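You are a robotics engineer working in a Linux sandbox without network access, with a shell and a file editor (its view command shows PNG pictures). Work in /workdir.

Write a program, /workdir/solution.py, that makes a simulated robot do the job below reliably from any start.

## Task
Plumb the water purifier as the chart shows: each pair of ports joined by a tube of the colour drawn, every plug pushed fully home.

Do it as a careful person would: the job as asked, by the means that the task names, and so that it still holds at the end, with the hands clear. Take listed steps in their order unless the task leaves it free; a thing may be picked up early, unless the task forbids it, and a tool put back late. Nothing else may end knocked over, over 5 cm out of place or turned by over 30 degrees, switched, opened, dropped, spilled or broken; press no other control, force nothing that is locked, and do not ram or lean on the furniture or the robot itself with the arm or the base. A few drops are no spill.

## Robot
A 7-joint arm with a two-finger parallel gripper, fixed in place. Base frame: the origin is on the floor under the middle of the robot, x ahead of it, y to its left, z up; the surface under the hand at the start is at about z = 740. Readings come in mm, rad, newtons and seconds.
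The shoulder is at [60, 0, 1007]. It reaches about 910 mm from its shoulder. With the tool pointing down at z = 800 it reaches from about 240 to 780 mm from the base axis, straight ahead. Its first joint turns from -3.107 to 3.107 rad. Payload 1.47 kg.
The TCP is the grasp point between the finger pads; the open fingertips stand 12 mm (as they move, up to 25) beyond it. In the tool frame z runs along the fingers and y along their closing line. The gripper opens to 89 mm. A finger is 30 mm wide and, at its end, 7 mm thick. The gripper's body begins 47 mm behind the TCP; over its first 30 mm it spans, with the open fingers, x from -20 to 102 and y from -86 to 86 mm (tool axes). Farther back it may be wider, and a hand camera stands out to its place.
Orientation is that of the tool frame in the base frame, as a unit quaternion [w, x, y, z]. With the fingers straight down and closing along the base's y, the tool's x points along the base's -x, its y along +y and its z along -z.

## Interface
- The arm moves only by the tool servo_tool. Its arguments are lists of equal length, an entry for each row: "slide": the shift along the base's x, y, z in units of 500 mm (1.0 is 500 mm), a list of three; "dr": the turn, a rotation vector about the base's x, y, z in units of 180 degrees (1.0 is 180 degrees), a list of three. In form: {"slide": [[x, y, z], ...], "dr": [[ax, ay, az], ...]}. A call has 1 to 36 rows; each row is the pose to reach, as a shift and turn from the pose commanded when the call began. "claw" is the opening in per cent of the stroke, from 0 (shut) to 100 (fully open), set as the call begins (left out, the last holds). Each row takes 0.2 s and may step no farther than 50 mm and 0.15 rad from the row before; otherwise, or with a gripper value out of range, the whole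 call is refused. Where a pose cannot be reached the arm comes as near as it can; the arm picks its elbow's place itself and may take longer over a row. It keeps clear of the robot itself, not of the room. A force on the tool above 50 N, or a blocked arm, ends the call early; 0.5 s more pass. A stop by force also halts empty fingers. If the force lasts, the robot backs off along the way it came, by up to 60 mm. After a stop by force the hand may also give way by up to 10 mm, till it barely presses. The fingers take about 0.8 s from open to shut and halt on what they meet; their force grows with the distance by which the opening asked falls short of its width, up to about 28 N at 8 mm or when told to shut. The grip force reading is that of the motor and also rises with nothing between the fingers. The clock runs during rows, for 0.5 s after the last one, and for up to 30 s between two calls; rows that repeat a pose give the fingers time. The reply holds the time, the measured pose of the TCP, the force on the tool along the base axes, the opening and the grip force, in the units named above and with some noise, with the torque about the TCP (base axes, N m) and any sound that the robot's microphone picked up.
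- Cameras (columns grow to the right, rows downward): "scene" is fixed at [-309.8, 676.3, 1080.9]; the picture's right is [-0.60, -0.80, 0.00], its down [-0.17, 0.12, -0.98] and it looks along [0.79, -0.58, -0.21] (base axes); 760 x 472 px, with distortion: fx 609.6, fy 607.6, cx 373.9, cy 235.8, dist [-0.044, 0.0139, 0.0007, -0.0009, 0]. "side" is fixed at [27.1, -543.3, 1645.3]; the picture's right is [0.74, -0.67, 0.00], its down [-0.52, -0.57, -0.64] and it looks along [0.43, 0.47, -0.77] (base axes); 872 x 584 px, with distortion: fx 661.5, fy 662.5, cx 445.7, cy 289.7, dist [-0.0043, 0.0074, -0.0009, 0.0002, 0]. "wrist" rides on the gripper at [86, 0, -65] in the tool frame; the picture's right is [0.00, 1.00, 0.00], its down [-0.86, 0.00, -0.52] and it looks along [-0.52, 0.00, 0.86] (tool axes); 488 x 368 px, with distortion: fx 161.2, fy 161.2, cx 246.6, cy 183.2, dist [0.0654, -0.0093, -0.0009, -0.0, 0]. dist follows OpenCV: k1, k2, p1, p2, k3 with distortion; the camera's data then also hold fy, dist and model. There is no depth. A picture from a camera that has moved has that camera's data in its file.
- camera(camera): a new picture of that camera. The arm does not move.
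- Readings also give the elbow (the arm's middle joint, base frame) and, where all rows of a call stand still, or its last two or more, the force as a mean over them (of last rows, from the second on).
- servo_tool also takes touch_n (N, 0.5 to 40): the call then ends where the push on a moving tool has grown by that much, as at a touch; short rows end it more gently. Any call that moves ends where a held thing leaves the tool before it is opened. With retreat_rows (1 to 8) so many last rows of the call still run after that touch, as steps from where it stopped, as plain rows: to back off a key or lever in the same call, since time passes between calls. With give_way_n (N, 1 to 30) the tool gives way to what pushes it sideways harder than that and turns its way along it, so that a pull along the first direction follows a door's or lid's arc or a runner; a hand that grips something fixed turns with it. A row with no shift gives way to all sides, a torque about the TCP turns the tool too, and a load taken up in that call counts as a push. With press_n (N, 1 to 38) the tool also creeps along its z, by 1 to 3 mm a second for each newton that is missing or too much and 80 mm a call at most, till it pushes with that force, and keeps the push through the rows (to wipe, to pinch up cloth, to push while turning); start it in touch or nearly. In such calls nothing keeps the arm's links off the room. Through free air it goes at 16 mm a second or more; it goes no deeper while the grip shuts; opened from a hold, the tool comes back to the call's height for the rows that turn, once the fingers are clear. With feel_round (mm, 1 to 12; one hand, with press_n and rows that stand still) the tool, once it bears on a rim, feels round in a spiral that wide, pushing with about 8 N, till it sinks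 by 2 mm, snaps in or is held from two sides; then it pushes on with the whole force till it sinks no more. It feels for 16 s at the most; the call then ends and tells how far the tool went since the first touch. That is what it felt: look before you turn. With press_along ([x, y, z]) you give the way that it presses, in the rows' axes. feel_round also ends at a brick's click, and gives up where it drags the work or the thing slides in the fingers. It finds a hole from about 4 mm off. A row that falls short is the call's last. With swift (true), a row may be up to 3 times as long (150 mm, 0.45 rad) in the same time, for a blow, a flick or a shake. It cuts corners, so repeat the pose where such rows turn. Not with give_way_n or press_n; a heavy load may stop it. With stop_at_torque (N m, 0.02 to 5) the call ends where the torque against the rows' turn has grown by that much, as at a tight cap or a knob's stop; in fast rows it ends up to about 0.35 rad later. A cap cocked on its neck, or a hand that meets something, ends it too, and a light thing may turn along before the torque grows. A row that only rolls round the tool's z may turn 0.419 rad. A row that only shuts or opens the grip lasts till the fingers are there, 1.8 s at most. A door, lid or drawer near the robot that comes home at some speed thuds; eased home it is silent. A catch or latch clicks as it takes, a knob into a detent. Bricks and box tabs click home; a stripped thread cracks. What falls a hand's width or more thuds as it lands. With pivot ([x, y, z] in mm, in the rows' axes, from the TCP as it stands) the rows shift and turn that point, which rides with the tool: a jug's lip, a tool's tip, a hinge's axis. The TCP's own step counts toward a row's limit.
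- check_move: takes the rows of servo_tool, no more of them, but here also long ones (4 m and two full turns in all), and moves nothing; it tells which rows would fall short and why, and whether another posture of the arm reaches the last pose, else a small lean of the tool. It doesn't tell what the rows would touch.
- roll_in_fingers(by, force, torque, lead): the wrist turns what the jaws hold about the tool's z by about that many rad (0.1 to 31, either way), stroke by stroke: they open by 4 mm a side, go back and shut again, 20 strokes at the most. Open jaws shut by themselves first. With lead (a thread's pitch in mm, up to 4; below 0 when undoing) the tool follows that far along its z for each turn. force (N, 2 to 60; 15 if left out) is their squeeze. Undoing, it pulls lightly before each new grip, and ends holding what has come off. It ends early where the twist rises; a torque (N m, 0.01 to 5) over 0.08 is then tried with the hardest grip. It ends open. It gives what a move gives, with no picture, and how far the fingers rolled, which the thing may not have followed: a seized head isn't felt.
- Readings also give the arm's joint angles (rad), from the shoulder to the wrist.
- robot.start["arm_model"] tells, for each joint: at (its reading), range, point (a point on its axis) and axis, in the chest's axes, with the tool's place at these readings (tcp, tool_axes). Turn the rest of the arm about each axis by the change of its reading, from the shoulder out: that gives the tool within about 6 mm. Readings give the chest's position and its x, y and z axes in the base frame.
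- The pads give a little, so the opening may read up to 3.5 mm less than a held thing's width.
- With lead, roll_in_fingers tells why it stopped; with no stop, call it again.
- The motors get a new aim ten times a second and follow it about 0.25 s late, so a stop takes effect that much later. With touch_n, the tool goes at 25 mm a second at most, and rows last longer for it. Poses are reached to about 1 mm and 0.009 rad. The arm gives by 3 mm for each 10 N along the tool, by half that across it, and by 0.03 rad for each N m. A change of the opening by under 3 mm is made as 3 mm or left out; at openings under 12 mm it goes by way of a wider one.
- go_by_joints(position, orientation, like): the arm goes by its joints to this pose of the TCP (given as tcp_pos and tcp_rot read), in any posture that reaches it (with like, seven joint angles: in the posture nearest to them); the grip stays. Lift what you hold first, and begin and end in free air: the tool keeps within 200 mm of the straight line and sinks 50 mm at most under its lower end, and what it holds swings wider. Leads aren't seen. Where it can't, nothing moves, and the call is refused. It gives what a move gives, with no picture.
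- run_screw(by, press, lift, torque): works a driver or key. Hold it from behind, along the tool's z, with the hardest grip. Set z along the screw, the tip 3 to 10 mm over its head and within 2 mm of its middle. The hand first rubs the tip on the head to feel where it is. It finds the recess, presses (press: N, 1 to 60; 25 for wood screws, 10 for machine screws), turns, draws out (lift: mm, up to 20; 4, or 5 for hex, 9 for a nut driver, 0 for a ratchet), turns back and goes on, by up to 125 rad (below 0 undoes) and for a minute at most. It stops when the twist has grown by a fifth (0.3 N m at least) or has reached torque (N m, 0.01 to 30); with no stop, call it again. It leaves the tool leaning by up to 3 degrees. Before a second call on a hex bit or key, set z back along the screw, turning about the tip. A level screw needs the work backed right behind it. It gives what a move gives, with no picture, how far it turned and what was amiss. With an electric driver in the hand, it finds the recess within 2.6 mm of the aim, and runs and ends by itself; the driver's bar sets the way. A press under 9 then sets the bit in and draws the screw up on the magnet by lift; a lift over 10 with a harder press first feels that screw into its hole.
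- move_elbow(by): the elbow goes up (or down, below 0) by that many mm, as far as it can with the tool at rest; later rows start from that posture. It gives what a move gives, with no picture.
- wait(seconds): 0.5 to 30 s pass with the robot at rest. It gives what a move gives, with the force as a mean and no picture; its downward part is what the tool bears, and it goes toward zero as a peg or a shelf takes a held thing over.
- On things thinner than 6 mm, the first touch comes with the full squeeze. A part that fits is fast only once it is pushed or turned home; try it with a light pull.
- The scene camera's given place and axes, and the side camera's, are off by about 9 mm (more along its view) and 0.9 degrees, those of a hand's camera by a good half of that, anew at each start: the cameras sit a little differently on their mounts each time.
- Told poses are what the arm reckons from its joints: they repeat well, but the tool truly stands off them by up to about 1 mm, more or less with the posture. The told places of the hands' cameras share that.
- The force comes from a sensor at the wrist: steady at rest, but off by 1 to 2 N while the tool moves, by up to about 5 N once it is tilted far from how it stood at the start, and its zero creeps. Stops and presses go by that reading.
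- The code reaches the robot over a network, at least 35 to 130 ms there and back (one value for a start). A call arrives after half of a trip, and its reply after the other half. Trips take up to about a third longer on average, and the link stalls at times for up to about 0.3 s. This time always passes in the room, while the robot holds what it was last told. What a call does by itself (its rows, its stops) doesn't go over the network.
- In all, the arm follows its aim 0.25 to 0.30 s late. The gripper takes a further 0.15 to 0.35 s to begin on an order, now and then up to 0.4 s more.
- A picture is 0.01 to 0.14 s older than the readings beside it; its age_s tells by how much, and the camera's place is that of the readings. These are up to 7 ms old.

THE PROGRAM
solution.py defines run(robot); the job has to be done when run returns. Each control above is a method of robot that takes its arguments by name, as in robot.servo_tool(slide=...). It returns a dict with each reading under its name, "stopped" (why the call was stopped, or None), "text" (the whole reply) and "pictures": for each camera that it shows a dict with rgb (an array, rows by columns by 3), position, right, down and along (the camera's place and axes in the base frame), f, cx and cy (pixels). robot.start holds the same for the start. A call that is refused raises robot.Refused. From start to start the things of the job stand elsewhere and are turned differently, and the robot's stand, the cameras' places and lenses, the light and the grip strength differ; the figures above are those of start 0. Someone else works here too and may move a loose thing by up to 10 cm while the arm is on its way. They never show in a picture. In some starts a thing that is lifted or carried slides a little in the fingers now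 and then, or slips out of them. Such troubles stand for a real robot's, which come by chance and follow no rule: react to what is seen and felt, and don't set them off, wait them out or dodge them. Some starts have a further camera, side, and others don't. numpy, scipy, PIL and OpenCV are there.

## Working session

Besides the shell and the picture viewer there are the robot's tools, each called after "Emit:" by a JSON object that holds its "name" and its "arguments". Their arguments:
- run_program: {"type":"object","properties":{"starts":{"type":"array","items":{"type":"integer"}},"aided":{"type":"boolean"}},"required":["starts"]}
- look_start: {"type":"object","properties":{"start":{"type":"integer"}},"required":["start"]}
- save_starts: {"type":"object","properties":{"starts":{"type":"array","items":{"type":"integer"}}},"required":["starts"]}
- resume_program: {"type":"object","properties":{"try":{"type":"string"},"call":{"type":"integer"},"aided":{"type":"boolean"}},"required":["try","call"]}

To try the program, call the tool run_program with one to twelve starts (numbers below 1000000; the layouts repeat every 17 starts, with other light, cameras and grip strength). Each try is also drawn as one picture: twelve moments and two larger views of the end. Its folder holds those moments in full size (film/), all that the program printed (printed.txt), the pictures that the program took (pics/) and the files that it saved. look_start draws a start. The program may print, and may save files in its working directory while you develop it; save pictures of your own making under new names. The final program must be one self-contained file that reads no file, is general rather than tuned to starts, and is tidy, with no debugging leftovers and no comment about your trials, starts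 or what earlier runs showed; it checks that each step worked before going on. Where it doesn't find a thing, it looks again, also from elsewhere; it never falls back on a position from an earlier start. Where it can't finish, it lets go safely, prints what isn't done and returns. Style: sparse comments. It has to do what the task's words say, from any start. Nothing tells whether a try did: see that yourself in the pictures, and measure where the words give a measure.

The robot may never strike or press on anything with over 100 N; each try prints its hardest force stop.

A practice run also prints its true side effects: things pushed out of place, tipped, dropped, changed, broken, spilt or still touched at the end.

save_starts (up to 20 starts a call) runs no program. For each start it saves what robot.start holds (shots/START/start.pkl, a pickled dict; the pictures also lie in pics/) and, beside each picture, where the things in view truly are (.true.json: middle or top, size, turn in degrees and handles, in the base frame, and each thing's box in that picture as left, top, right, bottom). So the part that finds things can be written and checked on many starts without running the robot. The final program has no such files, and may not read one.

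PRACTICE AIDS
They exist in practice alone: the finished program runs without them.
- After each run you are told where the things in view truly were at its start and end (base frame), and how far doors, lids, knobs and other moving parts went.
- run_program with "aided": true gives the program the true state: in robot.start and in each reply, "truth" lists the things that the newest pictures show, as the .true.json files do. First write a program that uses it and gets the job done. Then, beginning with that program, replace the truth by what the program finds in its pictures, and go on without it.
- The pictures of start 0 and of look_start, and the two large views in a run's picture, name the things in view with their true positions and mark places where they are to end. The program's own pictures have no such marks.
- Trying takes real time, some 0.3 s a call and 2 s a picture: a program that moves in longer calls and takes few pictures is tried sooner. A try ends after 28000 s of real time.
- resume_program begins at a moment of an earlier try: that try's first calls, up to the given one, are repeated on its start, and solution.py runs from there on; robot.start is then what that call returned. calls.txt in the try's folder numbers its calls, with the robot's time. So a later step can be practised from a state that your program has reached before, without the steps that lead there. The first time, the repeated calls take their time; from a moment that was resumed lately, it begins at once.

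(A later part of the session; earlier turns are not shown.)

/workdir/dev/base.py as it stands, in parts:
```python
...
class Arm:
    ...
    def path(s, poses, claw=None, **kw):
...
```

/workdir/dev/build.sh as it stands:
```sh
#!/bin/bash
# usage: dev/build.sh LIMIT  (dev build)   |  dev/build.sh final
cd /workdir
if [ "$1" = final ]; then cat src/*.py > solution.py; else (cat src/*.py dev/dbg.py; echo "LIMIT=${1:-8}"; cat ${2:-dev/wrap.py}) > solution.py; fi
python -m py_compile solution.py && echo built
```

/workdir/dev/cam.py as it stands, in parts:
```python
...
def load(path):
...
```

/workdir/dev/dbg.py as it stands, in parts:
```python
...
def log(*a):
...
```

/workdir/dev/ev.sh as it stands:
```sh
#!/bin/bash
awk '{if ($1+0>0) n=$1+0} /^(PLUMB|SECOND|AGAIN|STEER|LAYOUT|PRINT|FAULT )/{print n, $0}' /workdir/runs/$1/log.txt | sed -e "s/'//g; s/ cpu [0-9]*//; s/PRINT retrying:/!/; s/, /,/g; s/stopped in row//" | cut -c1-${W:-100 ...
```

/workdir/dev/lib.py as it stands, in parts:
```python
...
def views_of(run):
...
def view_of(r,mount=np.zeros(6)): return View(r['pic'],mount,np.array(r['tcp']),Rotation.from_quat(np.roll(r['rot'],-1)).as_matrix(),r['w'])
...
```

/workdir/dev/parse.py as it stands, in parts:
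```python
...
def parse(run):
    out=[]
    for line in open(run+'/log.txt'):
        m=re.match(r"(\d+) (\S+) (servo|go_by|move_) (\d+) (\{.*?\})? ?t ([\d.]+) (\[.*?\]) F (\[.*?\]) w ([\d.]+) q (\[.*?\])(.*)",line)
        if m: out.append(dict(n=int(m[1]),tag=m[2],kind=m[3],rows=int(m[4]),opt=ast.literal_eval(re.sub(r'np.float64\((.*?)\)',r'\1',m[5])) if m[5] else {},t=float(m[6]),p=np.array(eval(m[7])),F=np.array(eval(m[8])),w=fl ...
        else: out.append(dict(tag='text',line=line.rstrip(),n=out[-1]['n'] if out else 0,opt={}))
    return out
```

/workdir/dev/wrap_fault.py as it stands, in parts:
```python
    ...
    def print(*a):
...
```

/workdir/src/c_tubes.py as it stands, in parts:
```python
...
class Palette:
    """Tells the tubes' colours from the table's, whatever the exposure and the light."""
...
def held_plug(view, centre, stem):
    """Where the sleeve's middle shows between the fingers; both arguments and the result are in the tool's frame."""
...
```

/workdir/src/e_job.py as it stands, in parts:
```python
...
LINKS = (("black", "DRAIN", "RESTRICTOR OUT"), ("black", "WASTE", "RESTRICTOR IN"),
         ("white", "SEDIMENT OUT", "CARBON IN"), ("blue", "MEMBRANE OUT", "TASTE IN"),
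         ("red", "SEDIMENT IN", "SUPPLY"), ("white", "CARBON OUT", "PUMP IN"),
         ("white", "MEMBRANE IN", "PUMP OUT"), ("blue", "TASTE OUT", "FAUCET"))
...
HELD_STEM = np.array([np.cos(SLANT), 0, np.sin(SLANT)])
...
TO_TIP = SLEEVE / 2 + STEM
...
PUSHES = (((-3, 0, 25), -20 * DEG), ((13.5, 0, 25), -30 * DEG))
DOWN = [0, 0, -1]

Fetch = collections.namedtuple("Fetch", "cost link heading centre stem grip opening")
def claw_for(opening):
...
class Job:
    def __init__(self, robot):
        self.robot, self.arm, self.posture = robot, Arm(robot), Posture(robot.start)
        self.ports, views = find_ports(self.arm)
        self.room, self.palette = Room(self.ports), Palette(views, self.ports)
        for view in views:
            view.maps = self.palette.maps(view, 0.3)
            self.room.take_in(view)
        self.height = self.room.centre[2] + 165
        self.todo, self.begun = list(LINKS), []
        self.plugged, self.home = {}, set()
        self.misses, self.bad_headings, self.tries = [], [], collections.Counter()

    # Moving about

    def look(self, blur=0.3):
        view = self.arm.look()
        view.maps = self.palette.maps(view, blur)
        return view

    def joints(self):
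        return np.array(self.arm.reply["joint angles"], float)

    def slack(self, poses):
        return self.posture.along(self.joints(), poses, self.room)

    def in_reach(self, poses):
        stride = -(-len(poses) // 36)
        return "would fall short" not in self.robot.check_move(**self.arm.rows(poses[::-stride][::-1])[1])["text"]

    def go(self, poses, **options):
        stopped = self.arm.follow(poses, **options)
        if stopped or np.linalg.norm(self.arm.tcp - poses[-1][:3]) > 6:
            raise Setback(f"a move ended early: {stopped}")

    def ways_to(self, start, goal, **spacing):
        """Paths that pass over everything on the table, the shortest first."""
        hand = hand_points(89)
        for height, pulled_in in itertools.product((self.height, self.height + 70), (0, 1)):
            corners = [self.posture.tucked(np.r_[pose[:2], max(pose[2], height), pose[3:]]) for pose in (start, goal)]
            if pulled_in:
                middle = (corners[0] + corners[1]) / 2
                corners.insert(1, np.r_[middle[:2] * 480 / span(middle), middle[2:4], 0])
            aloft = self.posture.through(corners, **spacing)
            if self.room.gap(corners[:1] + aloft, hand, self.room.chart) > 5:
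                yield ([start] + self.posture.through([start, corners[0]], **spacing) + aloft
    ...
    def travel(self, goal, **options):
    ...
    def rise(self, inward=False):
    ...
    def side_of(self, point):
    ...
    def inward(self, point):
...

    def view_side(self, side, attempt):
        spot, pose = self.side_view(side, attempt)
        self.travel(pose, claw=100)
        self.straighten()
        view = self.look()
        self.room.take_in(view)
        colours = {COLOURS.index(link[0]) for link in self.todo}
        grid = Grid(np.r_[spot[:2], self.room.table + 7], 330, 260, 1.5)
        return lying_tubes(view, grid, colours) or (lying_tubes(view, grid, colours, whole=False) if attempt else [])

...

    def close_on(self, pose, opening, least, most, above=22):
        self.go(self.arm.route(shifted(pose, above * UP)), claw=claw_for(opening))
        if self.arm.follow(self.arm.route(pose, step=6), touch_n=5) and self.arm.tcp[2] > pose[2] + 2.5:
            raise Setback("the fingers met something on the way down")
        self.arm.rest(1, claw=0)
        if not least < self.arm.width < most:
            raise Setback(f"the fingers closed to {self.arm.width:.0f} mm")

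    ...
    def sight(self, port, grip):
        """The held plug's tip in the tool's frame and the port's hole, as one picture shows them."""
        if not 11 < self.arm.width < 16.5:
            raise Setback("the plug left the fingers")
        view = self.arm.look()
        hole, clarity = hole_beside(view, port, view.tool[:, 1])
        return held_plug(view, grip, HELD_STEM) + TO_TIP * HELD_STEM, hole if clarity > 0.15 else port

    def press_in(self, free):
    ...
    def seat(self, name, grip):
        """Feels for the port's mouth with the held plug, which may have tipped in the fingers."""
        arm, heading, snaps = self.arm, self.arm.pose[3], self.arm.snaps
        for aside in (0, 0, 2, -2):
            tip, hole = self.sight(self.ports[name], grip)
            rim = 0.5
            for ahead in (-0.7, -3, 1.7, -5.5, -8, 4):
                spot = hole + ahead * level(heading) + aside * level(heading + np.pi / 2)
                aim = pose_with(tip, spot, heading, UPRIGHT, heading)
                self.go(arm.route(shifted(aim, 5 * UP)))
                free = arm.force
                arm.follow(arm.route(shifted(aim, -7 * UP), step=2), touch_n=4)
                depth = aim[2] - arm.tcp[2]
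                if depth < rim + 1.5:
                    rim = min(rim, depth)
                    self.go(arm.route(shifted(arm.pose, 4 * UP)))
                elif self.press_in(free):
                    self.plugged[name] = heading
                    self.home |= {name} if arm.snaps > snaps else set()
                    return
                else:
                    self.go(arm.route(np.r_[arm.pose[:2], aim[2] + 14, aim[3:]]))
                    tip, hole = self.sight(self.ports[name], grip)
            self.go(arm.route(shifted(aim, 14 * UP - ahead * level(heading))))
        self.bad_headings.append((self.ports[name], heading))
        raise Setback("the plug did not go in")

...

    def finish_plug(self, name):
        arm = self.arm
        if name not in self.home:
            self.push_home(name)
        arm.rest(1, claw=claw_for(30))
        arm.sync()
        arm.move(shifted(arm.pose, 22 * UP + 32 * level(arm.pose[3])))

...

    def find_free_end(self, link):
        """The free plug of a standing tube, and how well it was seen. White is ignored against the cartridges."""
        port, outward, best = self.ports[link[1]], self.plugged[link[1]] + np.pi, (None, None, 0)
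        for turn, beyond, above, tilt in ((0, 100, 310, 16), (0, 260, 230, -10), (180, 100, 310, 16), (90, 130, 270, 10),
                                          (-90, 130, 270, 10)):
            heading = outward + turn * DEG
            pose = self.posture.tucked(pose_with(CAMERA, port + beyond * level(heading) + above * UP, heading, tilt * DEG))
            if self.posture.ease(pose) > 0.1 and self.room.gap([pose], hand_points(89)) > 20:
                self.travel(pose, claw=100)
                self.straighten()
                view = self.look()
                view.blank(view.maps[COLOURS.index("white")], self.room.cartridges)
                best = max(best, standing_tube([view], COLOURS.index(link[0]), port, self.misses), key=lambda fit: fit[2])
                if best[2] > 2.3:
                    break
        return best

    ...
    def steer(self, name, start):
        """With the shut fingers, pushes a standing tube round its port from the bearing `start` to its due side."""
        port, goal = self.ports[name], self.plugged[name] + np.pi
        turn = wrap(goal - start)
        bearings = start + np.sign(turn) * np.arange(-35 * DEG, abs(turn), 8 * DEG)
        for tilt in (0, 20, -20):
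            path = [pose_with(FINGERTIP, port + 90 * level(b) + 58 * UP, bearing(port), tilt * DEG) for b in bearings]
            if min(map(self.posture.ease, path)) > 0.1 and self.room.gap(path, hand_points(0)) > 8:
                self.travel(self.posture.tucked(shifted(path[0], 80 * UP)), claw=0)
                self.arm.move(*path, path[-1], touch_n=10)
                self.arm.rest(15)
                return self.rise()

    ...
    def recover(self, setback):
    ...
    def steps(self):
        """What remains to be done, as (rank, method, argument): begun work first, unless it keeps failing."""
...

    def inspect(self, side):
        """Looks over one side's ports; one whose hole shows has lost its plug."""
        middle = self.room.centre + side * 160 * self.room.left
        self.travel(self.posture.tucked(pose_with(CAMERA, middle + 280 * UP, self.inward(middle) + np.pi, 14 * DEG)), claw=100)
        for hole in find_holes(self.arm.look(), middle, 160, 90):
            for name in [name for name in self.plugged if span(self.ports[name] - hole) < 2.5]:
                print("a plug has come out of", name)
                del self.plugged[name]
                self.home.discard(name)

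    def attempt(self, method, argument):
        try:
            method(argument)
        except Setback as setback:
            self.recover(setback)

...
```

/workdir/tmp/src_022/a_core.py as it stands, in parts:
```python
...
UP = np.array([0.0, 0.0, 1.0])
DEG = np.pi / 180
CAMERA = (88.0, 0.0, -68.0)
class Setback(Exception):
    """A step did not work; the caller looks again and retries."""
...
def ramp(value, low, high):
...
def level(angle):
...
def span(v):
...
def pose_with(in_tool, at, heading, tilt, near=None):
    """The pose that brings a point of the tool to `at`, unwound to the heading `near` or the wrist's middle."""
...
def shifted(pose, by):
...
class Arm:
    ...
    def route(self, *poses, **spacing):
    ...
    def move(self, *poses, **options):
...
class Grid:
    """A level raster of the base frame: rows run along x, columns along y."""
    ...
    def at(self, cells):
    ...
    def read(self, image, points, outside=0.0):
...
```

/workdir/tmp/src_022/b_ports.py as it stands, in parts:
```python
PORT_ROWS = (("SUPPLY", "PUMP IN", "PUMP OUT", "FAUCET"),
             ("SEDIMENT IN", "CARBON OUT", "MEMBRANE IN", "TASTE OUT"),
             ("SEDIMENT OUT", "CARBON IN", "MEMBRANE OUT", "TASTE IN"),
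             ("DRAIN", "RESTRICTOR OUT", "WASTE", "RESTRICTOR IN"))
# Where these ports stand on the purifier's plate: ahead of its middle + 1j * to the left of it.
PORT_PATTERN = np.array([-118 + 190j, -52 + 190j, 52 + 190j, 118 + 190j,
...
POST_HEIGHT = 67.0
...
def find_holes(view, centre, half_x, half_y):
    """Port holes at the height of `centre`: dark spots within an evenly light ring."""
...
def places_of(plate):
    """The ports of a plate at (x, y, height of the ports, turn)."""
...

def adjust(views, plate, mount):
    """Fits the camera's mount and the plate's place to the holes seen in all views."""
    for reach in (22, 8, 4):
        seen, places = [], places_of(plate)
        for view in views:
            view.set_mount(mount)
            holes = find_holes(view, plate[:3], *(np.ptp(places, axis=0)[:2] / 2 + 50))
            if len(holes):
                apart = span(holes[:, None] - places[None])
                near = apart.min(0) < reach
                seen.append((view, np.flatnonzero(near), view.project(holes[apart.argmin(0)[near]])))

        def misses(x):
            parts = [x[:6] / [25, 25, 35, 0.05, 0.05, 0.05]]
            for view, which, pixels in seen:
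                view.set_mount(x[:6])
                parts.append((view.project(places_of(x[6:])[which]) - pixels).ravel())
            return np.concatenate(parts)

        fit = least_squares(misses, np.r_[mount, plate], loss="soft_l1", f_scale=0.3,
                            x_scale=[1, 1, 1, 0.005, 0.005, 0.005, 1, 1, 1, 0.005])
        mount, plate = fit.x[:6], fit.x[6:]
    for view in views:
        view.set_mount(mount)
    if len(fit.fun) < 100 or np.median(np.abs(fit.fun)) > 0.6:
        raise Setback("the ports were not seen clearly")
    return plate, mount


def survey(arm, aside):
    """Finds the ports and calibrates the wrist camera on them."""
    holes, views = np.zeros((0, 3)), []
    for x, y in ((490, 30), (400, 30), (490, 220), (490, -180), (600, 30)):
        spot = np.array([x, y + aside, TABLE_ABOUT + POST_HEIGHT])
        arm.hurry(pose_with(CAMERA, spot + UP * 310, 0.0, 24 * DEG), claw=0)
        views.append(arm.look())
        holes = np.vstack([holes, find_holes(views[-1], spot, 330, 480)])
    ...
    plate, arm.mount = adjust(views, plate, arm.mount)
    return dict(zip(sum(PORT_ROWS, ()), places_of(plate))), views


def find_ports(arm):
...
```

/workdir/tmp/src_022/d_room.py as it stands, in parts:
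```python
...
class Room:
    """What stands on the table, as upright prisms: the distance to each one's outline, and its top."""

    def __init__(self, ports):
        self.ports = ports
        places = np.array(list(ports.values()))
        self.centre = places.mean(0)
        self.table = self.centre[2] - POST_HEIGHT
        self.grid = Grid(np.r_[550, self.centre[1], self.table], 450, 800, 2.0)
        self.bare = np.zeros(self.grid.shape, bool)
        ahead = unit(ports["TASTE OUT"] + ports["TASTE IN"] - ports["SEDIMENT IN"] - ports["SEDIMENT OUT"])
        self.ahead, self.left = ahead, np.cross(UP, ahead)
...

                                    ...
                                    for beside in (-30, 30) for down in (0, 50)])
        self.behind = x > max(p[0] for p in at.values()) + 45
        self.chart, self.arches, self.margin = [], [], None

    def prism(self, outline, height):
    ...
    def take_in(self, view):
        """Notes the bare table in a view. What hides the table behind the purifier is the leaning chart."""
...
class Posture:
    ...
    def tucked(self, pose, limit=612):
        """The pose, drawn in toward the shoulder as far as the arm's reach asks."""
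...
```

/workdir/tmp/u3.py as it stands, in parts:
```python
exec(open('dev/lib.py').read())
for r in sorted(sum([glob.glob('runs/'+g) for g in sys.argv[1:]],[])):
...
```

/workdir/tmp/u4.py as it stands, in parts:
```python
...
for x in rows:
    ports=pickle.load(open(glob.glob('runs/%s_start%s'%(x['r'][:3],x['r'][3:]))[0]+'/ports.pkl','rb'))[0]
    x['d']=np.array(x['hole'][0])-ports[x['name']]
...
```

```bash
cd /workdir && cp -r src tmp/src_024 && python - <<'E'
import re
def sub(f,a,b):
    s=open(f).read(); assert s.count(a)==1,(f,a,s.count(a)); open(f,'w').write(s.replace(a,b))
B,D,J='src/b_ports.py','src/d_room.py','src/e_job.py'
sub(B,'''# Where these ports stand''','''PORTS = sum(PORT_ROWS, ())
# Where these ports stand''')
sub(B,'''def adjust(views, plate, mount):''','''def slid_plate(plate, holes, weights):
    """The plate, moved no farther than the holes call for; `weights` tell how surely each port is open."""
    def cost(x):
        places = places_of(x)
        return span(places - places_of(plate)).mean() / 60 - weights @ ramp(span(places[:, None] - holes).min(1), 7, 2)

    best = min([plate] + [np.r_[(hole - offset)[:2], plate[2], turn] for turn in plate[3] + np.arange(-20, 21) * DEG
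                          for offset in places_of([0, 0, 0, turn])[weights > 0.5] for hole in holes], key=cost)
    if cost(best) > cost(plate) - 0.15:
        return plate
    apart = span(places_of(best)[:, None] - holes)
    near = apart.min(1) < 6
    return least_squares(lambda x: np.r_[(places_of(x)[near] - holes[apart.argmin(1)[near]]).ravel(),
                                         20 * (x[3] - plate[3])], best).x


def adjust(views, plate, mount):''')
sub(B,"    return dict(zip(sum(PORT_ROWS, ()), places_of(plate))), views","    return plate, views")
sub(B,'"""Finds the ports and calibrates the wrist camera on them."""','"""Finds the plate by its ports and calibrates the wrist camera on them."""')
sub(D,'''    def __init__(self, ports):
        self.ports = ports
        places = np.array(list(ports.values()))
        self.centre = places.mean(0)
        self.table = self.centre[2] - POST_HEIGHT
        self.grid = Grid(np.r_[550, self.centre[1], self.table], 450, 800, 2.0)
        self.bare = np.zeros(self.grid.shape, bool)
''','''    def __init__(self, plate):
        self.table = plate[2] - POST_HEIGHT
        self.grid = Grid(np.r_[550, plate[1], self.table], 450, 800, 2.0)
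        self.bare = np.zeros(self.grid.shape, bool)
        self.chart, self.arches, self.margin = [], [], None

    def set_ports(self, ports):
        self.ports = ports
        places = np.array(list(ports.values()))
        self.centre = places.mean(0)
''')
sub(D,'''        self.behind = x > max(p[0] for p in at.values()) + 45
        self.chart, self.arches, self.margin = [], [], None
''','''        self.behind = x > max(p[0] for p in at.values()) + 45
''')
sub(J,'''        self.ports, views = find_ports(self.arm)
        self.room, self.palette = Room(self.ports), Palette(views, self.ports)
''','''        plate, views = find_ports(self.arm)
        self.room = Room(plate)
        self.set_plate(plate)
        self.palette = Palette(views, self.ports)
''')
sub(J,'''        self.misses, self.bad_headings, self.tries = [], [], collections.Counter()

''','''        self.misses, self.bad_headings, self.tries = [], [], collections.Counter()
        self.inspected = False

    # The purifier stands loose on the table

    def set_plate(self, plate):
        self.plate, self.ports = plate, dict(zip(PORTS, places_of(plate)))
        self.room.set_ports(self.ports)

    def follow_plate(self, views):
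        """Keeps track of the plate by its open ports; returns the holes in view."""
        holes = np.vstack([find_holes(view, self.room.centre, 230, 310) for view in views])
        if len(holes):
            plate = slid_plate(self.plate, holes, np.array([0.5 if name in self.plugged else 1 for name in PORTS]))
            if plate is not self.plate:
                print("the purifier has moved")
                self.set_plate(plate)
        return holes

    def inspect(self):
        """Looks over all ports; one whose hole shows has lost its plug."""
        views = []
        for side in sorted((-1, 1), key=lambda side: side != self.side_of(self.arm.tcp)):
            middle = self.room.centre + side * 160 * self.room.left
            self.travel(self.posture.tucked(pose_with(CAMERA, middle + 280 * UP, self.inward(middle) + np.pi, 14 * DEG)), claw=100)
            views.append(self.look())
        for hole in self.follow_plate(views):
            for name in [name for name in self.plugged if span(self.ports[name] - hole) < 2.5]:
                print("a plug has come out of", name)
                del self.plugged[name]
                self.home.discard(name)
        self.inspected = True

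''')
s=open(J).read()
a=s.index('    def inspect(self, side):'); b=s.index('    def attempt(self')
open(J,'w').write(s[:a]+s[b:])
sub(J,'''        view = self.look()
        self.room.take_in(view)
''','''        view = self.look()
        self.follow_plate([view])
        self.room.take_in(view)
''')
sub(J,'''        self.go(self.arm.route(shifted(pose, above * UP)), claw=claw_for(opening))''','''        self.go(self.arm.route(shifted(pose, 22 * UP), step=15), claw=claw_for(opening), touch_n=12)''')
sub(J,'def close_on(self, pose, opening, least, most, above=22):','def close_on(self, pose, opening, least, most):')
sub(J,'''        return held_plug(view, grip, HELD_STEM) + TO_TIP * HELD_STEM, hole if clarity > 0.15 else port
''','''        if clarity < 0.25 or np.abs(hole - port).max() > 3:
            if not self.inspected:
                raise Setback("the port is not where it was")
            hole = port
        return held_plug(view, grip, HELD_STEM) + TO_TIP * HELD_STEM, hole
''')
sub(J,'''        arm, heading, snaps = self.arm, self.arm.pose[3], self.arm.snaps
        for aside in (0, 0, 2, -2):
            tip, hole = self.sight(self.ports[name], grip)
            rim = 0.5
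            for ahead in (-0.7, -3, 1.7, -5.5, -8, 4):
''','''        arm, heading, snaps, presses = self.arm, self.arm.pose[3], self.arm.snaps, 0
        for aside, aheads in PROBES:
            tip, hole = self.sight(self.ports[name], grip)
            rim = 0.5
            for ahead in aheads:
''')
sub(J,'''                    self.plugged[name] = heading
                    self.home |= {name} if arm.snaps > snaps else set()
                    return
                else:
                    self.go(arm.route(np.r_[arm.pose[:2], aim[2] + 14, aim[3:]]))
                    tip, hole = self.sight(self.ports[name], grip)
            self.go(arm.route(shifted(aim, 14 * UP - ahead * level(heading))))
        self.bad_headings''','''                    self.plugged[name], self.inspected = heading, False
                    self.home |= {name} if arm.snaps > snaps else set()
                    return
                else:
                    self.go(arm.route(np.r_[arm.pose[:2], aim[2] + 14, aim[3:]]))
                    presses += 1
                    break
            self.go(arm.route(shifted(aim, 14 * UP - ahead * level(heading))))
            if presses > 3:
                break
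        self.bad_headings''')
sub(J,'''DOWN = [0, 0, -1]
''','''# Where to feel for a port's mouth: beside the place at which it is seen, and ahead of it.
PROBES = ((0, (-0.7, -3, 1.7, -5.5, 4)), (0, (-0.7, -3, 1.7)), (2.3, (-1.5, 1, -4)), (-2.3, (-1.5, 1, -4)), (0, (4, -5.5, -8)))
DOWN = [0, 0, -1]
''')
sub(J,"self.arm.move(*path, path[-1], touch_n=10)","self.arm.move(*path, path[-1], touch_n=5)")
s=open(J).read()
a=s.index('    def attempt(self'); 
s=s[:a]+'''    def attempt(self, method, *arguments):
        try:
            method(*arguments)
        except Setback as setback:
            self.recover(setback)
            return False
        return True

    def work(self):
        while steps := self.steps():
            _, method, argument = min(steps, key=lambda step: step[0])
            self.tries[argument] += 1
            if not self.attempt(method, argument) or not self.steps():
                self.attempt(self.inspect)
        self.rise()
        for link in LINKS:
            if not set(link[1:]) <= self.home:
                print("not done: the {} tube from {} to {}".format(*link))


def run(robot):
    try:
        Job(robot).work()
    except Setback as setback:
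        print("the job is not done:", setback)
'''
open(J,'w').write(s)
E
cat > tmp/u5.py <<'E'
exec(open('dev/lib.py').read())
import re,time
from multiprocessing import Pool
def plate_of(ports):
    P=np.array([ports[n] for n in PORTS]); return least_squares(lambda x:(places_of(x)-P).ravel(),np.r_[P.mean(0),0]).x
def one(r):
    ports,mount=pickle.load(open(r+'/ports.pkl','rb'))[:2]; plate=plate_of(ports); out=[]
    ev=[];n=0;cur=None
    for line in open(r+'/log.txt'):
        m=re.match(r'(\d+) (\S+)',line)
        if m: n=int(m[1])
        if line.startswith(('PLUMB','SECOND')):
            a=eval(line[line.index('('):line.index(')')+1]); cur=a[1 if line[0]=='P' else 2]
        if m and m[2]=='finish_plug': ev.append((n,cur))
    tot=0;false=0;seen=0;worst=0
    for l in views_of(r):
        if l['tag'] not in('view_side','find_free_end','inspect'): continue
        plugged={c for n,c in ev if n<l['n']}
        v=view_of(l,mount); t=time.time(); holes=find_holes(v,places_of(plate).mean(0),230,310); tot+=1
        if not len(holes): continue
        new=slid_plate(plate,holes,np.array([.5 if n in plugged else 1 for n in PORTS]))
        d=span(places_of(new)[:,None]-holes); false+=(d.min(0)>4).sum(); seen+=(d.min(0)<=4).sum(); worst=max(worst,d.min(0)[d.min(0)<=4].max(initial=0))
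        for i in np.flatnonzero(d.min(1)<2.5):
            if PORTS[i] in plugged: out.append(f'   {l["n"]} {l["tag"]} OUT {PORTS[i]}')
        if new is not plate:
            out.append(f'   {l["n"]} {l["tag"]} moved {np.round(new-plate,2)} holes {len(holes)} matched {(d.min(0)<4).sum()} open {16-len(plugged)} {time.time()-t:.1f}s'); plate=new
    return '\n'.join([f'{r[5:]} views {tot} true {seen} false {false} worst {worst:.1f}']+out)
R=sorted(sum([glob.glob('runs/'+g) for g in sys.argv[1:]],[]))
with Pool(6) as p:
    for s in p.imap(one,R): print(s)
E
nproc; OMP_NUM_THREADS=1 python tmp/u5.py '019_*' '021_*' '022_*' '024_*'
```

```text
2multiprocessing.pool.RemoteTraceback: 
"""
Traceback (most recent call last):
  File "/workdir/tmp/u5.py", line 16, in one
    for l in views_of(r):
             ~~~~~~~~^^^
  File "<string>", line 5, in views_of
FileNotFoundError: [Errno 2] No such file or directory: 'runs/019_start35/views.pkl'
"""

The above exception was the direct cause of the following exception:

Traceback (most recent call last):
  File "/workdir/tmp/u5.py", line 30, in <module>
    for s in p.imap(one,R): print(s)
             ~~~~~~^^^^^^^
FileNotFoundError: [Errno 2] No such file or directory: 'runs/019_start35/views.pkl'
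```

```bash
cd /workdir && sed -i 's/^with Pool(6)/R=[r for r in R if os.path.exists(r+"\/views.pkl")]\nwith Pool(2)/' tmp/u5.py && time OMP_NUM_THREADS=1 python tmp/u5.py '019_*' '021_*' '022_*' '024_*'; df -h /workdir | tail -1
```

```text
019_start37 views 18 true 64 false 3 worst 1.1
019_start43 views 0 true 0 false 0 worst 0.0
019_start46 views 2 true 8 false 0 worst 0.8
021_start55 views 16 true 67 false 1 worst 0.8
021_start56 views 16 true 64 false 0 worst 0.8
021_start60 views 16 true 48 false 0 worst 1.3
021_start63 views 19 true 90 false 1 worst 0.9
022_start53 views 17 true 73 false 2 worst 2.3
022_start57 views 17 true 53 false 0 worst 1.1
022_start61 views 18 true 52 false 1 worst 0.7
022_start62 views 16 true 85 false 4 worst 1.5
022_start64 views 60 true 198 false 16 worst 1.5
022_start65 views 16 true 58 false 0 worst 1.0
022_start66 views 16 true 53 false 0 worst 0.8
022_start67 views 16 true 76 false 3 worst 1.7
024_start68 views 28 true 129 false 2 worst 2.2
   132 find_free_end moved [-0.31 -1.55  0.    0.  ] holes 5 matched 5 open 13 0.3s
024_start69 views 81 true 325 false 5 worst 2.0
   335 find_free_end moved [ 8.95 42.08  0.    0.1 ] holes 5 matched 4 open 7 0.3s
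   786 view_side moved [ 0.69  3.18  0.   -0.01] holes 2 matched 2 open 7 0.2s
   1185 inspect moved [-2.01 -0.22  0.    0.01] holes 6 matched 6 open 7 0.3s
024_start71 views 46 true 127 false 8 worst 2.5
024_start75 views 21 true 75 false 3 worst 1.0
024_start76 views 78 true 320 false 10 worst 2.4
   80 find_free_end moved [ 2.12  2.22 -0.   -0.  ] holes 5 matched 5 open 15 0.3s
   85 find_free_end moved [-1.91 -1.34 -0.    0.  ] holes 11 matched 11 open 15 0.5s
   295 find_free_end moved [-5.02  2.49 -0.    0.05] holes 2 matched 2 open 9 0.2s
   298 find_free_end moved [ 4.94 -2.67 -0.   -0.05] holes 5 matched 5 open 9 0.3s
   403 find_free_end moved [-13.11  -9.11   0.     0.06] holes 4 matched 4 open 5 0.2s
   467 find_free_end moved [ 8.91  6.83  0.   -0.04] holes 5 matched 5 open 5 0.2s
024_start81 views 26 true 81 false 0 worst 0.8
/dev/vda        252G  3.2G   78G   4% /
real	1m18.489s
user	2m15.554s
sys	0m8.984s
```

```bash
cd /workdir && python - <<'E'
def sub(f,a,b):
    s=open(f).read(); assert s.count(a)==1,(f,a,s.count(a)); open(f,'w').write(s.replace(a,b))
B,D,J='src/b_ports.py','src/d_room.py','src/e_job.py'
sub(B,"20 * (x[3] - plate[3])","40 * (x[3] - plate[3])")
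sub(B,"    if cost(best) > cost(plate) - 0.15:","    if cost(best) > cost(plate) - 0.2:")
s=open(J).read()
a=s.index('    def follow_plate(self'); b=s.index('    # Moving about')
s=s[:a]+'''    def inspect(self):
        """Looks over all ports: the plate may have slid, and a port whose hole shows has lost its plug."""
        holes = np.zeros((0, 3))
        for side in (1, -1):
            middle = self.room.centre + side * 160 * self.room.left
            self.travel(self.posture.tucked(pose_with(CAMERA, middle + 280 * UP, self.inward(middle) + np.pi, 14 * DEG)), claw=100)
            holes = np.vstack([holes, find_holes(self.arm.look(), middle, 230, 170)])
        if len(holes):
            self.set_plate(slid_plate(self.plate, holes, np.array([0.5 if name in self.plugged else 1 for name in PORTS])))
            for name in [name for name in self.plugged if span(self.ports[name] - holes).min() < 2.5]:
                print("a plug has come out of", name)
                del self.plugged[name]
                self.home.discard(name)
        self.inspected = True

'''+s[b:]
open(J,'w').write(s)
sub(J,"        self.follow_plate([view])\n","")
sub(J,'''        if clarity < 0.25 or np.abs(hole - port).max() > 3:
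            if not self.inspected:
                raise Setback("the port is not where it was")
            hole = port
        return held_plug(view, grip, HELD_STEM) + TO_TIP * HELD_STEM, hole
''','''        if (clarity < 0.25 or np.abs(hole - port).max() > 3) and not self.inspected:
            raise Setback("the port is not where it was")
        return held_plug(view, grip, HELD_STEM) + TO_TIP * HELD_STEM, hole if clarity > 0.25 else port
''')
E
sed -n '/def seat/,/did not go in/p' src/e_job.py; cat dev/wrap.py; cat dev/fake.py | head -40; grep -c STEER runs/02[12]_*/log.txt
```

```text
    def seat(self, name, grip):
        """Feels for the port's mouth with the held plug, which may have tipped in the fingers."""
        arm, heading, snaps, presses = self.arm, self.arm.pose[3], self.arm.snaps, 0
        for aside, aheads in PROBES:
            tip, hole = self.sight(self.ports[name], grip)
            rim = 0.5
            for ahead in aheads:
                spot = hole + ahead * level(heading) + aside * level(heading + np.pi / 2)
                aim = pose_with(tip, spot, heading, UPRIGHT, heading)
                self.go(arm.route(shifted(aim, 5 * UP)))
                free = arm.force
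                arm.follow(arm.route(shifted(aim, -7 * UP), step=2), touch_n=4)
                depth = aim[2] - arm.tcp[2]
                if depth < rim + 1.5:
                    rim = min(rim, depth)
                    self.go(arm.route(shifted(arm.pose, 4 * UP)))
                elif self.press_in(free):
                    self.plugged[name], self.inspected = heading, False
                    self.home |= {name} if arm.snaps > snaps else set()
                    return
                else:
                    self.go(arm.route(np.r_[arm.pose[:2], aim[2] + 14, aim[3:]]))
                    presses += 1
                    break
            self.go(arm.route(shifted(aim, 14 * UP - ahead * level(heading))))
            if presses > 3:
                break
        self.bad_headings.append((self.ports[name], heading))
        raise Setback("the plug did not go in")

def run(robot):
    import traceback
    global print
    robot = Spy(robot)
    def print(*a):
        log('PRINT', *a); builtins.print(*a)
    t0 = time.process_time()
    try:
        job = Job(robot)
        pickle.dump((job.ports, job.arm.mount), open('ports.pkl', 'wb'))
        def logged(name, tell):
            f = getattr(job, name)
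            def g(*a):
                log(tell(*a), 'cpu', round(time.process_time() - t0)); return f(*a)
            setattr(job, name, g)
        logged('first_plug', lambda p: f'PLUMB {p.link} cost {p.cost:.0f} at {np.round(p.centre)} grip {p.grip[3]/DEG:.0f} heading {p.heading/DEG:.0f}')
        logged('second_plug', lambda l: f'SECOND {l}')
        logged('push_again', lambda n: f'AGAIN {n}')
        logged('steer', lambda n, b: f'STEER {n} {b/DEG:.0f}')
        logged('lay_out', lambda t, o: f'LAYOUT {COLOURS[t.colour]} {np.round(t.plugs[:, :2]).tolist()}')
        logged('choose', lambda T: 'CHOOSE ' + ' '.join(f'{COLOURS[t.colour]}({t.covered:.1f})' for t in T))
        steps = job.steps
        job.steps = lambda: [] if len(job.home) >= 2 * LIMIT or robot.last['t'] > 1500 else steps()
        job.work()
    except Exception:
        print(traceback.format_exc())
    log('END cpu', round(time.process_time() - t0), 't', robot.last['t'])
# offline stand-in for the robot: kinematics only, to exercise the planner
exec(open('/workdir/dev/lib.py').read())
import time
def offline_job(r):
    L=views_of(r); s=int(r.split('start')[1])%17; start=pickle.load(open(f'/workdir/shots/{s}/start.pkl','rb'))
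    class R:
        Refused=KeyError
        def check_move(s,**k): return dict(text='ok')
    R.start=start
    j=Job.__new__(Job); j.robot=R(); j.arm=Arm(j.robot); j.posture=Posture(start)
    S=[l for l in L if l['tag']=='survey']
    if os.path.exists(r+'/ports.pkl'): ports,mount=pickle.load(open(r+'/ports.pkl','rb'))[:2]
    V=[view_of(l,mount) for l in S]; j.ports=ports; j.arm.mount=mount
    j.room,j.palette=Room(ports),Palette(V,ports)
    for v in V: v.maps=j.palette.maps(v,0.3); j.room.take_in(v)
    j.height=j.room.centre[2]+165; j.todo=list(LINKS); j.misses=[]; j.bad_headings=[]; j.tries=collections.Counter(); j.begun=[]; j.plugged={}; j.home=set()
    return j,L,V
def put(j,pose):
    j.arm.pose=np.array(pose); j.arm.commanded=axes_of(*pose[3:]); j.arm.reply=dict(j.arm.reply); j.arm.reply['joint angles']=j.posture.upright(pose)
runs/021_start55/log.txt:0
runs/021_start56/log.txt:0
runs/021_start60/log.txt:0
runs/021_start63/log.txt:0
runs/022_start53/log.txt:0
runs/022_start57/log.txt:0
runs/022_start61/log.txt:0
runs/022_start62/log.txt:0
runs/022_start64/log.txt:0
runs/022_start65/log.txt:0
runs/022_start66/log.txt:0
runs/022_start67/log.txt:0
```

```bash
cd /workdir && python tmp/t5.py 'runs/0[12][1249]_start[3-7]*' | grep -E " s[0-9.]+ .* s[0-9.]+ |d[-0-9.~]+ d[-0-9.~]+ d[-0-9.~]+ d" | grep SNAP | cut -c1-200
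```

```text
  242 S PUMP_IN: [0.5] d2.1 d1.5 d3.1 s4.0 t-0.1 t1.0 t0.0 [0.0] d0.4 d0.7 d1.9 [0.0] d2.8 s5.7 t-3.6 SNAP38
  129 P SEDIMENT_OUT: [0.5] d3.5 s2.0 t0.0 t-0.2 t-0.2 [-1.5] d1.2 s1.9 t-0.2 t-0.1 t-0.1 [-2.0] d5.9~ s10.5 SNAP20
  73 P WASTE: [-3.5] d1.7 d1.3 d-0.4 d0.4 d-0.5 d-0.1 [-3.5] d3.0 s7.7 t-2.6 SNAP31!
  277 P DRAIN: [1.1] d0.7 d0.1 d1.5 d1.0 d0.3 d0.0 [1.1] d3.8 s10.1 t-2.8 SNAP22
  318 S RESTRICTOR_O: [-1.0] d2.7 d0.1 d1.1 d0.6 d0.6 d0.2 [-2.0] d4.0 s6.9 t-1.4 t-3.4 SNAP31
  106 S TASTE_IN: [-3.0] d0.5 d0.4 d0.8 d1.0 d2.7 s5.9 t0.0 t-0.2 t-0.1 [-4.0] d2.2 s6.5 t-4.4 SNAP38
  45 S RESTRICTOR_O: [-1.5] d0.1 d0.9 d0.4 d4.1 s7.0 t-1.8 SNAP31
  384 S PUMP_IN: [1.5] d1.9 d2.4 d2.2 d0.8 d1.2 d0.4 [1.5] d3.8 s7.5 t-5.5 SNAP38
  117 S TASTE_IN: [0.5] d1.0 d1.8 d0.6 d2.3 s9.5 t-1.7 SNAP31
  45 S RESTRICTOR_O: [-1.0] d-0.3 d-0.7 d0.9 d-0.2 d1.2 s9.0 t0.1 t-0.1 t0.0 [-1.5] d3.5 s6.5 t-3.3 SNAP31
  149 S CARBON_IN: [-4.0] d1.0 d-0.1 d1.8 d-0.4 d-0.9 d1.1 s8.4 t-4.9 SNAP38
  329 S PUMP_IN: [-1.0] d1.8 d0.3 d1.7 d-0.6 d-0.7 d-0.9 [-1.0] d2.0 d-0.8 d3.7 s5.6 t-2.1 SNAP38
  465 S PUMP_OUT: [0.5] d3.3 s1.1 t-0.4 t-0.3 t-0.5 [-1.5] d2.7 s8.7 t-1.7 SNAP31
  528 P SEDIMENT_IN: [0.0] d-0.2 d0.7 d0.3 d0.7 d2.5 s8.5 t0.2 t0.3 t-0.1 [-0.5] d-0.2 [0.0] d0.5 d-0.2 d0.2 d2.4 s8.8 t0.0 t0.0 t-0.2 [0.0] d7.1~ s3.7 t-0.6 t-0.5 t-0.3 [0.0] d1.2 [0.0] d-0.3 d0.4 d0
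```

```bash
cd /workdir && python - <<'E'
def sub(f,a,b):
    s=open(f).read(); assert s.count(a)==1,(f,a,s.count(a)); open(f,'w').write(s.replace(a,b))
J='src/e_job.py'
sub(J,'''                    presses += 1
                    break
            self.go(arm.route(shifted(aim, 14 * UP - ahead * level(heading))))
            if presses > 3:
''','''                    tip, hole = self.sight(self.ports[name], grip)
                    presses += 1
            self.go(arm.route(shifted(aim, 14 * UP - ahead * level(heading))))
            if presses > 3:
''')
F='dev/fake.py'
sub(F,"j.room,j.palette=Room(ports),Palette(V,ports)","P=np.array([ports[n] for n in PORTS]); plate=least_squares(lambda x:(places_of(x)-P).ravel(),np.r_[P.mean(0),0]).x; j.room=Room(plate); j.set_plate(plate); j.palette=Palette(V,ports); j.inspected=False")
E
dev/build.sh final && python -m pyflakes solution.py 2>&1 | head; awk 'length>130' solution.py | wc -l; wc -l solution.py; grep -n "#" solution.py | cut -c1-150
```

```text
built
python3.13: No module named pyflakes
1
1511 solution.py
260:# Where these ports stand on the purifier's plate: ahead of its middle + 1j * to the left of it.
448:# Stations along a plug, from the sleeve's middle toward the tip: place, offset, map, weight.
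857:# The chart: colour, the port that takes the first plug, the port that takes the second.
862:# The first port of each pair is hard to reach once the tube from the second stands.
865:# A plug is held by the fingers' corner, slanting across them, so that it can be both
866:# lifted off the table and pushed straight down.
876:# The point of the fingers that bears on a plug's shoulder, and their tilt: flat, or with an edge.
878:# Where to feel for a port's mouth: beside the place at which it is seen, and ahead of it.
910:    # The purifier stands loose on the table
931:    # Moving about
995:    # Choosing a tube
1119:    # Taking a lying tube
1206:    # Plugging in
1324:    # The second plug
1454:    # The whole job
```

Emit:
{"name": "run_program", "arguments": {"starts": [102,103,105,109,110,115], "aided": false}}

```text
start 102: the program ran to its end; ended at 737 s after 463 calls; force stops 0; side effects: none; picture: runs/025_start102/film.png
truly, at the start (base frame, mm): red tube middle [455.0, 270.0, 745.0]; red tube plug middle [331.0, 270.0, 747.0], turned -90.0 degrees; red tube plug middle [579.0, 270.0, 747.0], turned -90.0 degrees; white tube middle [443.0, -273.0, 749.0]; white tube plug middle [320.0, -291.0, 747.0], turned 99.0 degrees; white tube plug middle [564.0, -245.0, 747.0], turned 85.0 degrees; white tube middle [524.0, 342.0, 745.0]; white tube plug middle [401.0, 321.0, 747.0], turned -81.0 degrees; white tube plug middle [647.0, 364.0, 747.0], turned -80.0 degrees; white tube middle [409.0, 348.0, 747.0]; white tube plug middle [288.0, 317.0, 747.0], turned -76.0 degrees; white tube plug middle [529.0, 381.0, 747.0], turned -74.0 degrees; blue tube middle [449.0, -329.0, 745.0]; blue tube plug middle [324.0, -334.0,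 747.0], turned -88.0 degrees; blue tube plug middle [573.0, -325.0, 747.0], turned -88.0 degrees; blue tube middle [478.0, 371.0, 746.0]
truly, at the end (base frame, mm): red tube middle [333.0, 171.0, 879.0]; red tube plug middle [327.0, 205.0, 812.0], turned -160.0 degrees; red tube plug middle [339.0, 136.0, 812.0], turned 179.0 degrees; white tube middle [369.0, -115.0, 878.0]; white tube plug middle [405.0, -109.0, 812.0], turned 119.0 degrees; white tube plug middle [334.0, -108.0, 812.0], turned 46.0 degrees; white tube middle [488.0, 169.0, 879.0]; white tube plug middle [497.0, 202.0, 812.0], turned -176.0 degrees; white tube plug middle [479.0, 134.0, 812.0], turned -178.0 degrees; white tube middle [401.0, 170.0, 879.0]; white tube plug middle [409.0, 135.0, 812.0], turned -11.0 degrees; white tube plug middle [393.0, 204.0, 812.0], turned 12.0 degrees; blue tube middle [509.0, -119.0, 878.0]; blue tube plug middle [545.0, -111.0, 812.0], turned 177.0 degrees; blue tube plug middle [474.0, -110.0, 812.0], turned 3.0 degrees; blue tube middle [555.0, 168.0, 879.0]
retrying: a move ended early: stopped in row 5: the held thing left the tool; the commanded pose is now the measured one

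start 103: the program ran to its end; ended at 812 s after 502 calls; force stops 2, the hardest at 52 N; side effects: none; picture: runs/025_start103/film.png
truly, at the start (base frame, mm): red tube middle [472.0, 391.0, 748.0]; red tube plug middle [358.0, 342.0, 752.0], turned -65.0 degrees; red tube plug middle [579.0, 454.0, 747.0], turned -58.0 degrees; white tube middle [415.0, -153.0, 745.0]; white tube plug middle [290.0, -151.0, 747.0], turned -91.0 degrees; white tube plug middle [539.0, -155.0, 747.0], turned -91.0 degrees; white tube middle [413.0, 379.0, 745.0]; white tube plug middle [290.0, 394.0, 747.0], turned -95.0 degrees; white tube plug middle [535.0, 355.0, 747.0], turned -103.0 degrees; white tube middle [375.0, 477.0, 745.0]; white tube plug middle [251.0, 479.0, 747.0], turned -91.0 degrees; white tube plug middle [500.0, 475.0, 747.0], turned -91.0 degrees; blue tube middle [539.0, -270.0, 752.0]; blue tube plug middle [429.0, -327.0, 747.0], turned 177.0 degrees; blue tube plug middle [647.0, -208.0, 747.0], turned 49.0 degrees; blue tube middle [497.0, 537.0, 745.0]
truly, at the end (base frame, mm): red tube middle [275.0, 273.0, 879.0]; red tube plug middle [273.0, 308.0, 812.0], turned 121.0 degrees; red tube plug middle [280.0, 239.0, 812.0], turned -112.0 degrees; white tube middle [295.0, -15.0, 878.0]; white tube plug middle [332.0, -10.0, 812.0], turned 177.0 degrees; white tube plug middle [261.0, -4.0, 812.0], turned -6.0 degrees; white tube middle [432.0, 262.0, 879.0]; white tube plug middle [442.0, 295.0, 812.0], turned -175.0 degrees; white tube plug middle [420.0, 228.0, 812.0], turned 175.0 degrees; white tube middle [361.0, 273.0, 866.0]; white tube plug middle [338.0, 303.0, 812.0], turned -162.0 degrees; white tube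 plug middle [350.0, 233.0, 812.0], turned 177.0 degrees; blue tube middle [434.0, -26.0, 878.0]; blue tube plug middle [401.0, -15.0, 813.0], turned 131.0 degrees; blue tube plug middle [471.0, -20.0, 812.0], turned 27.0 degrees; blue tube middle [499.0, 257.0, 879.0]
retrying: the tube's free end had swung out of reach

start 105: the program ran to its end; ended at 1309 s after 729 calls; force stops 2, the hardest at 50 N; side effects: none; picture: runs/025_start105/film.png
truly, at the start (base frame, mm): red tube middle [481.0, 220.0, 745.0]; red tube plug middle [357.0, 228.0, 747.0], turned -94.0 degrees; red tube plug middle [605.0, 211.0, 747.0], turned -94.0 degrees; white tube middle [544.0, -325.0, 745.0]; white tube plug middle [420.0, -336.0, 747.0], turned -85.0 degrees; white tube plug middle [668.0, -314.0, 747.0], turned -85.0 degrees; white tube middle [562.0, 229.0, 745.0]; white tube plug middle [438.0, 242.0, 747.0], turned -96.0 degrees; white tube plug middle [686.0, 216.0, 747.0], turned -96.0 degrees; white tube middle [485.0, 365.0, 747.0]; white tube plug middle [370.0, 319.0, 747.0], turned -68.0 degrees; white tube plug middle [598.0, 419.0, 747.0], turned -58.0 degrees; blue tube middle [618.0, -358.0, 745.0]; blue tube plug middle [494.0, -358.0, 747.0], turned -90.0 degrees; blue tube plug middle [743.0, -358.0, 747.0], turned -90.0 degrees; blue tube middle [592.0, 397.0, 745.0]
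truly, at the end (base frame, mm): red tube middle [372.0, 113.0, 879.0]; red tube plug middle [359.0, 140.0, 812.0], turned -154.0 degrees; red tube plug middle [382.0, 74.0, 812.0], turned -167.0 degrees; white tube middle [452.0, -170.0, 878.0]; white tube plug middle [487.0, -157.0, 812.0], turned 179.0 degrees; white tube plug middle [417.0, -168.0, 812.0], turned 11.0 degrees; white tube middle [426.0, 138.0, 887.0]; white tube plug middle [400.0, 193.0, 843.0], turned -145.0 degrees; white tube plug middle [451.0, 84.0, 812.0], turned -160.0 degrees; white tube middle [523.0, 135.0, 879.0]; white tube plug middle [520.0, 94.0, 812.0], turned -58.0 degrees; white tube plug middle [527.0, 164.0, 812.0], turned 51.0 degrees; blue tube middle [591.0, -150.0, 878.0]; blue tube plug middle [625.0, -137.0, 812.0], turned -178.0 degrees; blue tube plug middle [556.0, -147.0, 812.0], turned 11.0 degrees; blue tube middle [592.0, 139.0, 879.0]
retrying: a move ended early: stopped in row 13: the held thing left the tool; the commanded pose is now the measured one
retrying: the plug did not go in
retrying: the tube's free end had swung out of reach
retrying: the free plug was not seen clearly
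retrying: the tube's free end had swung out of reach
retrying: the free plug was not seen clearly
retrying: the tube's free end had swung out of reach
retrying: a move ended early: stopped in row 7: the held thing left the tool; the commanded pose is now the measured one
retrying: the tube's free end had swung out of reach
retrying: the tube's free end had swung out of reach
retrying: the free plug was not seen clearly
retrying: the tube's free end was not found
retrying: the tube's free end had swung out of reach
not done: the white tube from CARBON OUT to PUMP IN

start 109: the program ran to its end; ended at 698 s after 423 calls; force stops 2, the hardest at 50 N; side effects: none; picture: runs/025_start109/film.png
truly, at the start (base frame, mm): red tube middle [484.0, 266.0, 745.0]; red tube plug middle [359.0, 259.0, 747.0], turned -87.0 degrees; red tube plug middle [608.0, 272.0, 747.0], turned -87.0 degrees; white tube middle [552.0, -275.0, 745.0]; white tube plug middle [428.0, -286.0, 747.0], turned -85.0 degrees; white tube plug middle [676.0, -264.0, 747.0], turned -85.0 degrees; white tube middle [435.0, 315.0, 745.0]; white tube plug middle [310.0, 314.0, 747.0], turned -90.0 degrees; white tube plug middle [559.0, 316.0, 747.0], turned -90.0 degrees; white tube middle [553.0, 382.0, 745.0]; white tube plug middle [429.0, 374.0, 747.0], turned -86.0 degrees; white tube plug middle [677.0, 389.0, 747.0], turned -86.0 degrees; blue tube middle [443.0, -313.0, 745.0]; blue tube plug middle [320.0, -325.0, 747.0], turned -84.0 degrees; blue tube plug middle [567.0, -301.0, 747.0], turned -85.0 degrees; blue tube middle [433.0, 417.0, 745.0]
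truly, at the end (base frame, mm): red tube middle [374.0, 159.0, 879.0]; red tube plug middle [368.0, 193.0, 812.0], turned -155.0 degrees; red tube plug middle [378.0, 124.0, 812.0], turned 178.0 degrees; white tube middle [400.0, -129.0, 878.0]; white tube plug middle [437.0, -123.0, 812.0], turned 175.0 degrees; white tube plug middle [366.0, -120.0, 812.0], turned 1.0 degrees; white tube middle [527.0, 152.0, 879.0]; white tube plug middle [538.0, 185.0, 812.0], turned 154.0 degrees; white tube plug middle [518.0, 117.0, 812.0], turned 179.0 degrees; white tube middle [441.0, 156.0, 879.0]; white tube plug middle [434.0, 190.0, 812.0], turned -158.0 degrees; white tube plug middle [448.0, 120.0, 812.0], turned -177.0 degrees; blue tube middle [540.0, -136.0, 878.0]; blue tube plug middle [577.0, -129.0, 812.0], turned 177.0 degrees; blue tube plug middle [506.0, -126.0, 812.0], turned 0.0 degrees; blue tube middle [596.0, 148.0, 879.0]

start 110: the program ran to its end; ended at 686 s after 440 calls; force stops 1, the hardest at 50 N; side effects: none; picture: runs/025_start110/film.png
truly, at the start (base frame, mm): red tube middle [518.0, 310.0, 745.0]; red tube plug middle [394.0, 320.0, 747.0], turned -95.0 degrees; red tube plug middle [642.0, 299.0, 747.0], turned -95.0 degrees; white tube middle [563.0, -227.0, 745.0]; white tube plug middle [439.0, -217.0, 747.0], turned -95.0 degrees; white tube plug middle [687.0, -237.0, 747.0], turned -95.0 degrees; white tube middle [584.0, 380.0, 745.0]; white tube plug middle [462.0, 355.0, 747.0], turned -78.0 degrees; white tube plug middle [706.0, 405.0, 747.0], turned -78.0 degrees; white tube middle [482.0, 399.0, 745.0]; white tube plug middle [360.0, 378.0, 747.0], turned -80.0 degrees; white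 tube plug middle [605.0, 420.0, 747.0], turned -80.0 degrees; blue tube middle [506.0, -273.0, 745.0]; blue tube plug middle [382.0, -262.0, 747.0], turned -95.0 degrees; blue tube plug middle [630.0, -284.0, 747.0], turned -95.0 degrees; blue tube middle [515.0, 511.0, 745.0]
truly, at the end (base frame, mm): red tube middle [378.0, 197.0, 879.0]; red tube plug middle [371.0, 231.0, 812.0], turned -154.0 degrees; red tube plug middle [385.0, 163.0, 812.0], turned -178.0 degrees; white tube middle [425.0, -88.0, 878.0]; white tube plug middle [461.0, -79.0, 812.0], turned 179.0 degrees; white tube plug middle [391.0, -81.0, 812.0], turned 3.0 degrees; white tube middle [447.0, 200.0, 879.0]; white tube plug middle [437.0, 232.0, 812.0], turned -151.0 degrees; white tube plug middle [456.0, 164.0, 812.0], turned -175.0 degrees; white tube middle [532.0, 202.0, 879.0]; white tube plug middle [541.0, 235.0, 812.0], turned 158.0 degrees; white tube plug middle [525.0, 166.0, 812.0], turned -176.0 degrees; blue tube middle [565.0, -84.0, 878.0]; blue tube plug middle [601.0, -76.0, 812.0], turned 168.0 degrees; blue tube plug middle [531.0, -78.0, 812.0], turned 4.0 degrees; blue tube middle [601.0, 203.0, 879.0]

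start 115: the program ran to its end; ended at 1291 s after 799 calls; force stops 1, the hardest at 50 N; side effects: none; picture: runs/025_start115/film.png
truly, at the start (base frame, mm): red tube middle [459.0, 279.0, 745.0]; red tube plug middle [334.0, 281.0, 747.0], turned -91.0 degrees; red tube plug middle [583.0, 277.0, 747.0], turned -91.0 degrees; white tube middle [437.0, -279.0, 745.0]; white tube plug middle [313.0, -287.0, 747.0], turned -87.0 degrees; white tube plug middle [561.0, -272.0, 747.0], turned -87.0 degrees; white tube middle [351.0, 301.0, 745.0]; white tube plug middle [231.0, 271.0, 747.0], turned -76.0 degrees; white tube plug middle [472.0, 332.0, 747.0], turned -76.0 degrees; white tube middle [475.0, 389.0, 745.0]; white tube plug middle [351.0, 390.0, 747.0], turned -91.0 degrees; white tube plug middle [600.0, 393.0, 747.0], turned -87.0 degrees; blue tube middle [480.0, -335.0, 745.0]; blue tube plug middle [356.0, -350.0, 747.0], turned -81.0 degrees; blue tube plug middle [604.0, -330.0, 747.0], turned -90.0 degrees; blue tube middle [508.0, 422.0, 745.0]
truly, at the end (base frame, mm): red tube middle [297.0, 169.0, 880.0]; red tube plug middle [293.0, 203.0, 813.0], turned 178.0 degrees; red tube plug middle [301.0, 134.0, 812.0], turned -165.0 degrees; white tube middle [316.0, -121.0, 877.0]; white tube plug middle [354.0, -114.0, 812.0], turned -175.0 degrees; white tube plug middle [283.0, -109.0, 812.0], turned -33.0 degrees; white tube middle [367.0, 170.0, 879.0]; white tube plug middle [359.0, 198.0, 812.0], turned -177.0 degrees; white tube plug middle [371.0, 129.0, 812.0], turned -179.0 degrees; white tube middle [453.0, 175.0, 883.0]; white tube plug middle [468.0, 222.0, 828.0], turned 126.0 degrees; white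 tube plug middle [441.0, 124.0, 812.0], turned -158.0 degrees; blue tube middle [457.0, -130.0, 878.0]; blue tube plug middle [493.0, -125.0, 812.0], turned 171.0 degrees; blue tube plug middle [423.0, -120.0, 812.0], turned -4.0 degrees; blue tube middle [519.0, 153.0, 879.0]
retrying: the plug did not go in
retrying: the tube's free end had swung out of reach
retrying: the tube's free end had swung out of reach
retrying: the free plug was not seen clearly
retrying: the plug did not go in
retrying: the free plug was not seen clearly
retrying: the tube's free end had swung out of reach
retrying: the free plug was not seen clearly
retrying: the tube's free end had swung out of reach
retrying: the free plug was not seen clearly
retrying: the free plug was not seen clearly
not done: the white tube from MEMBRANE IN to PUMP OUT
```

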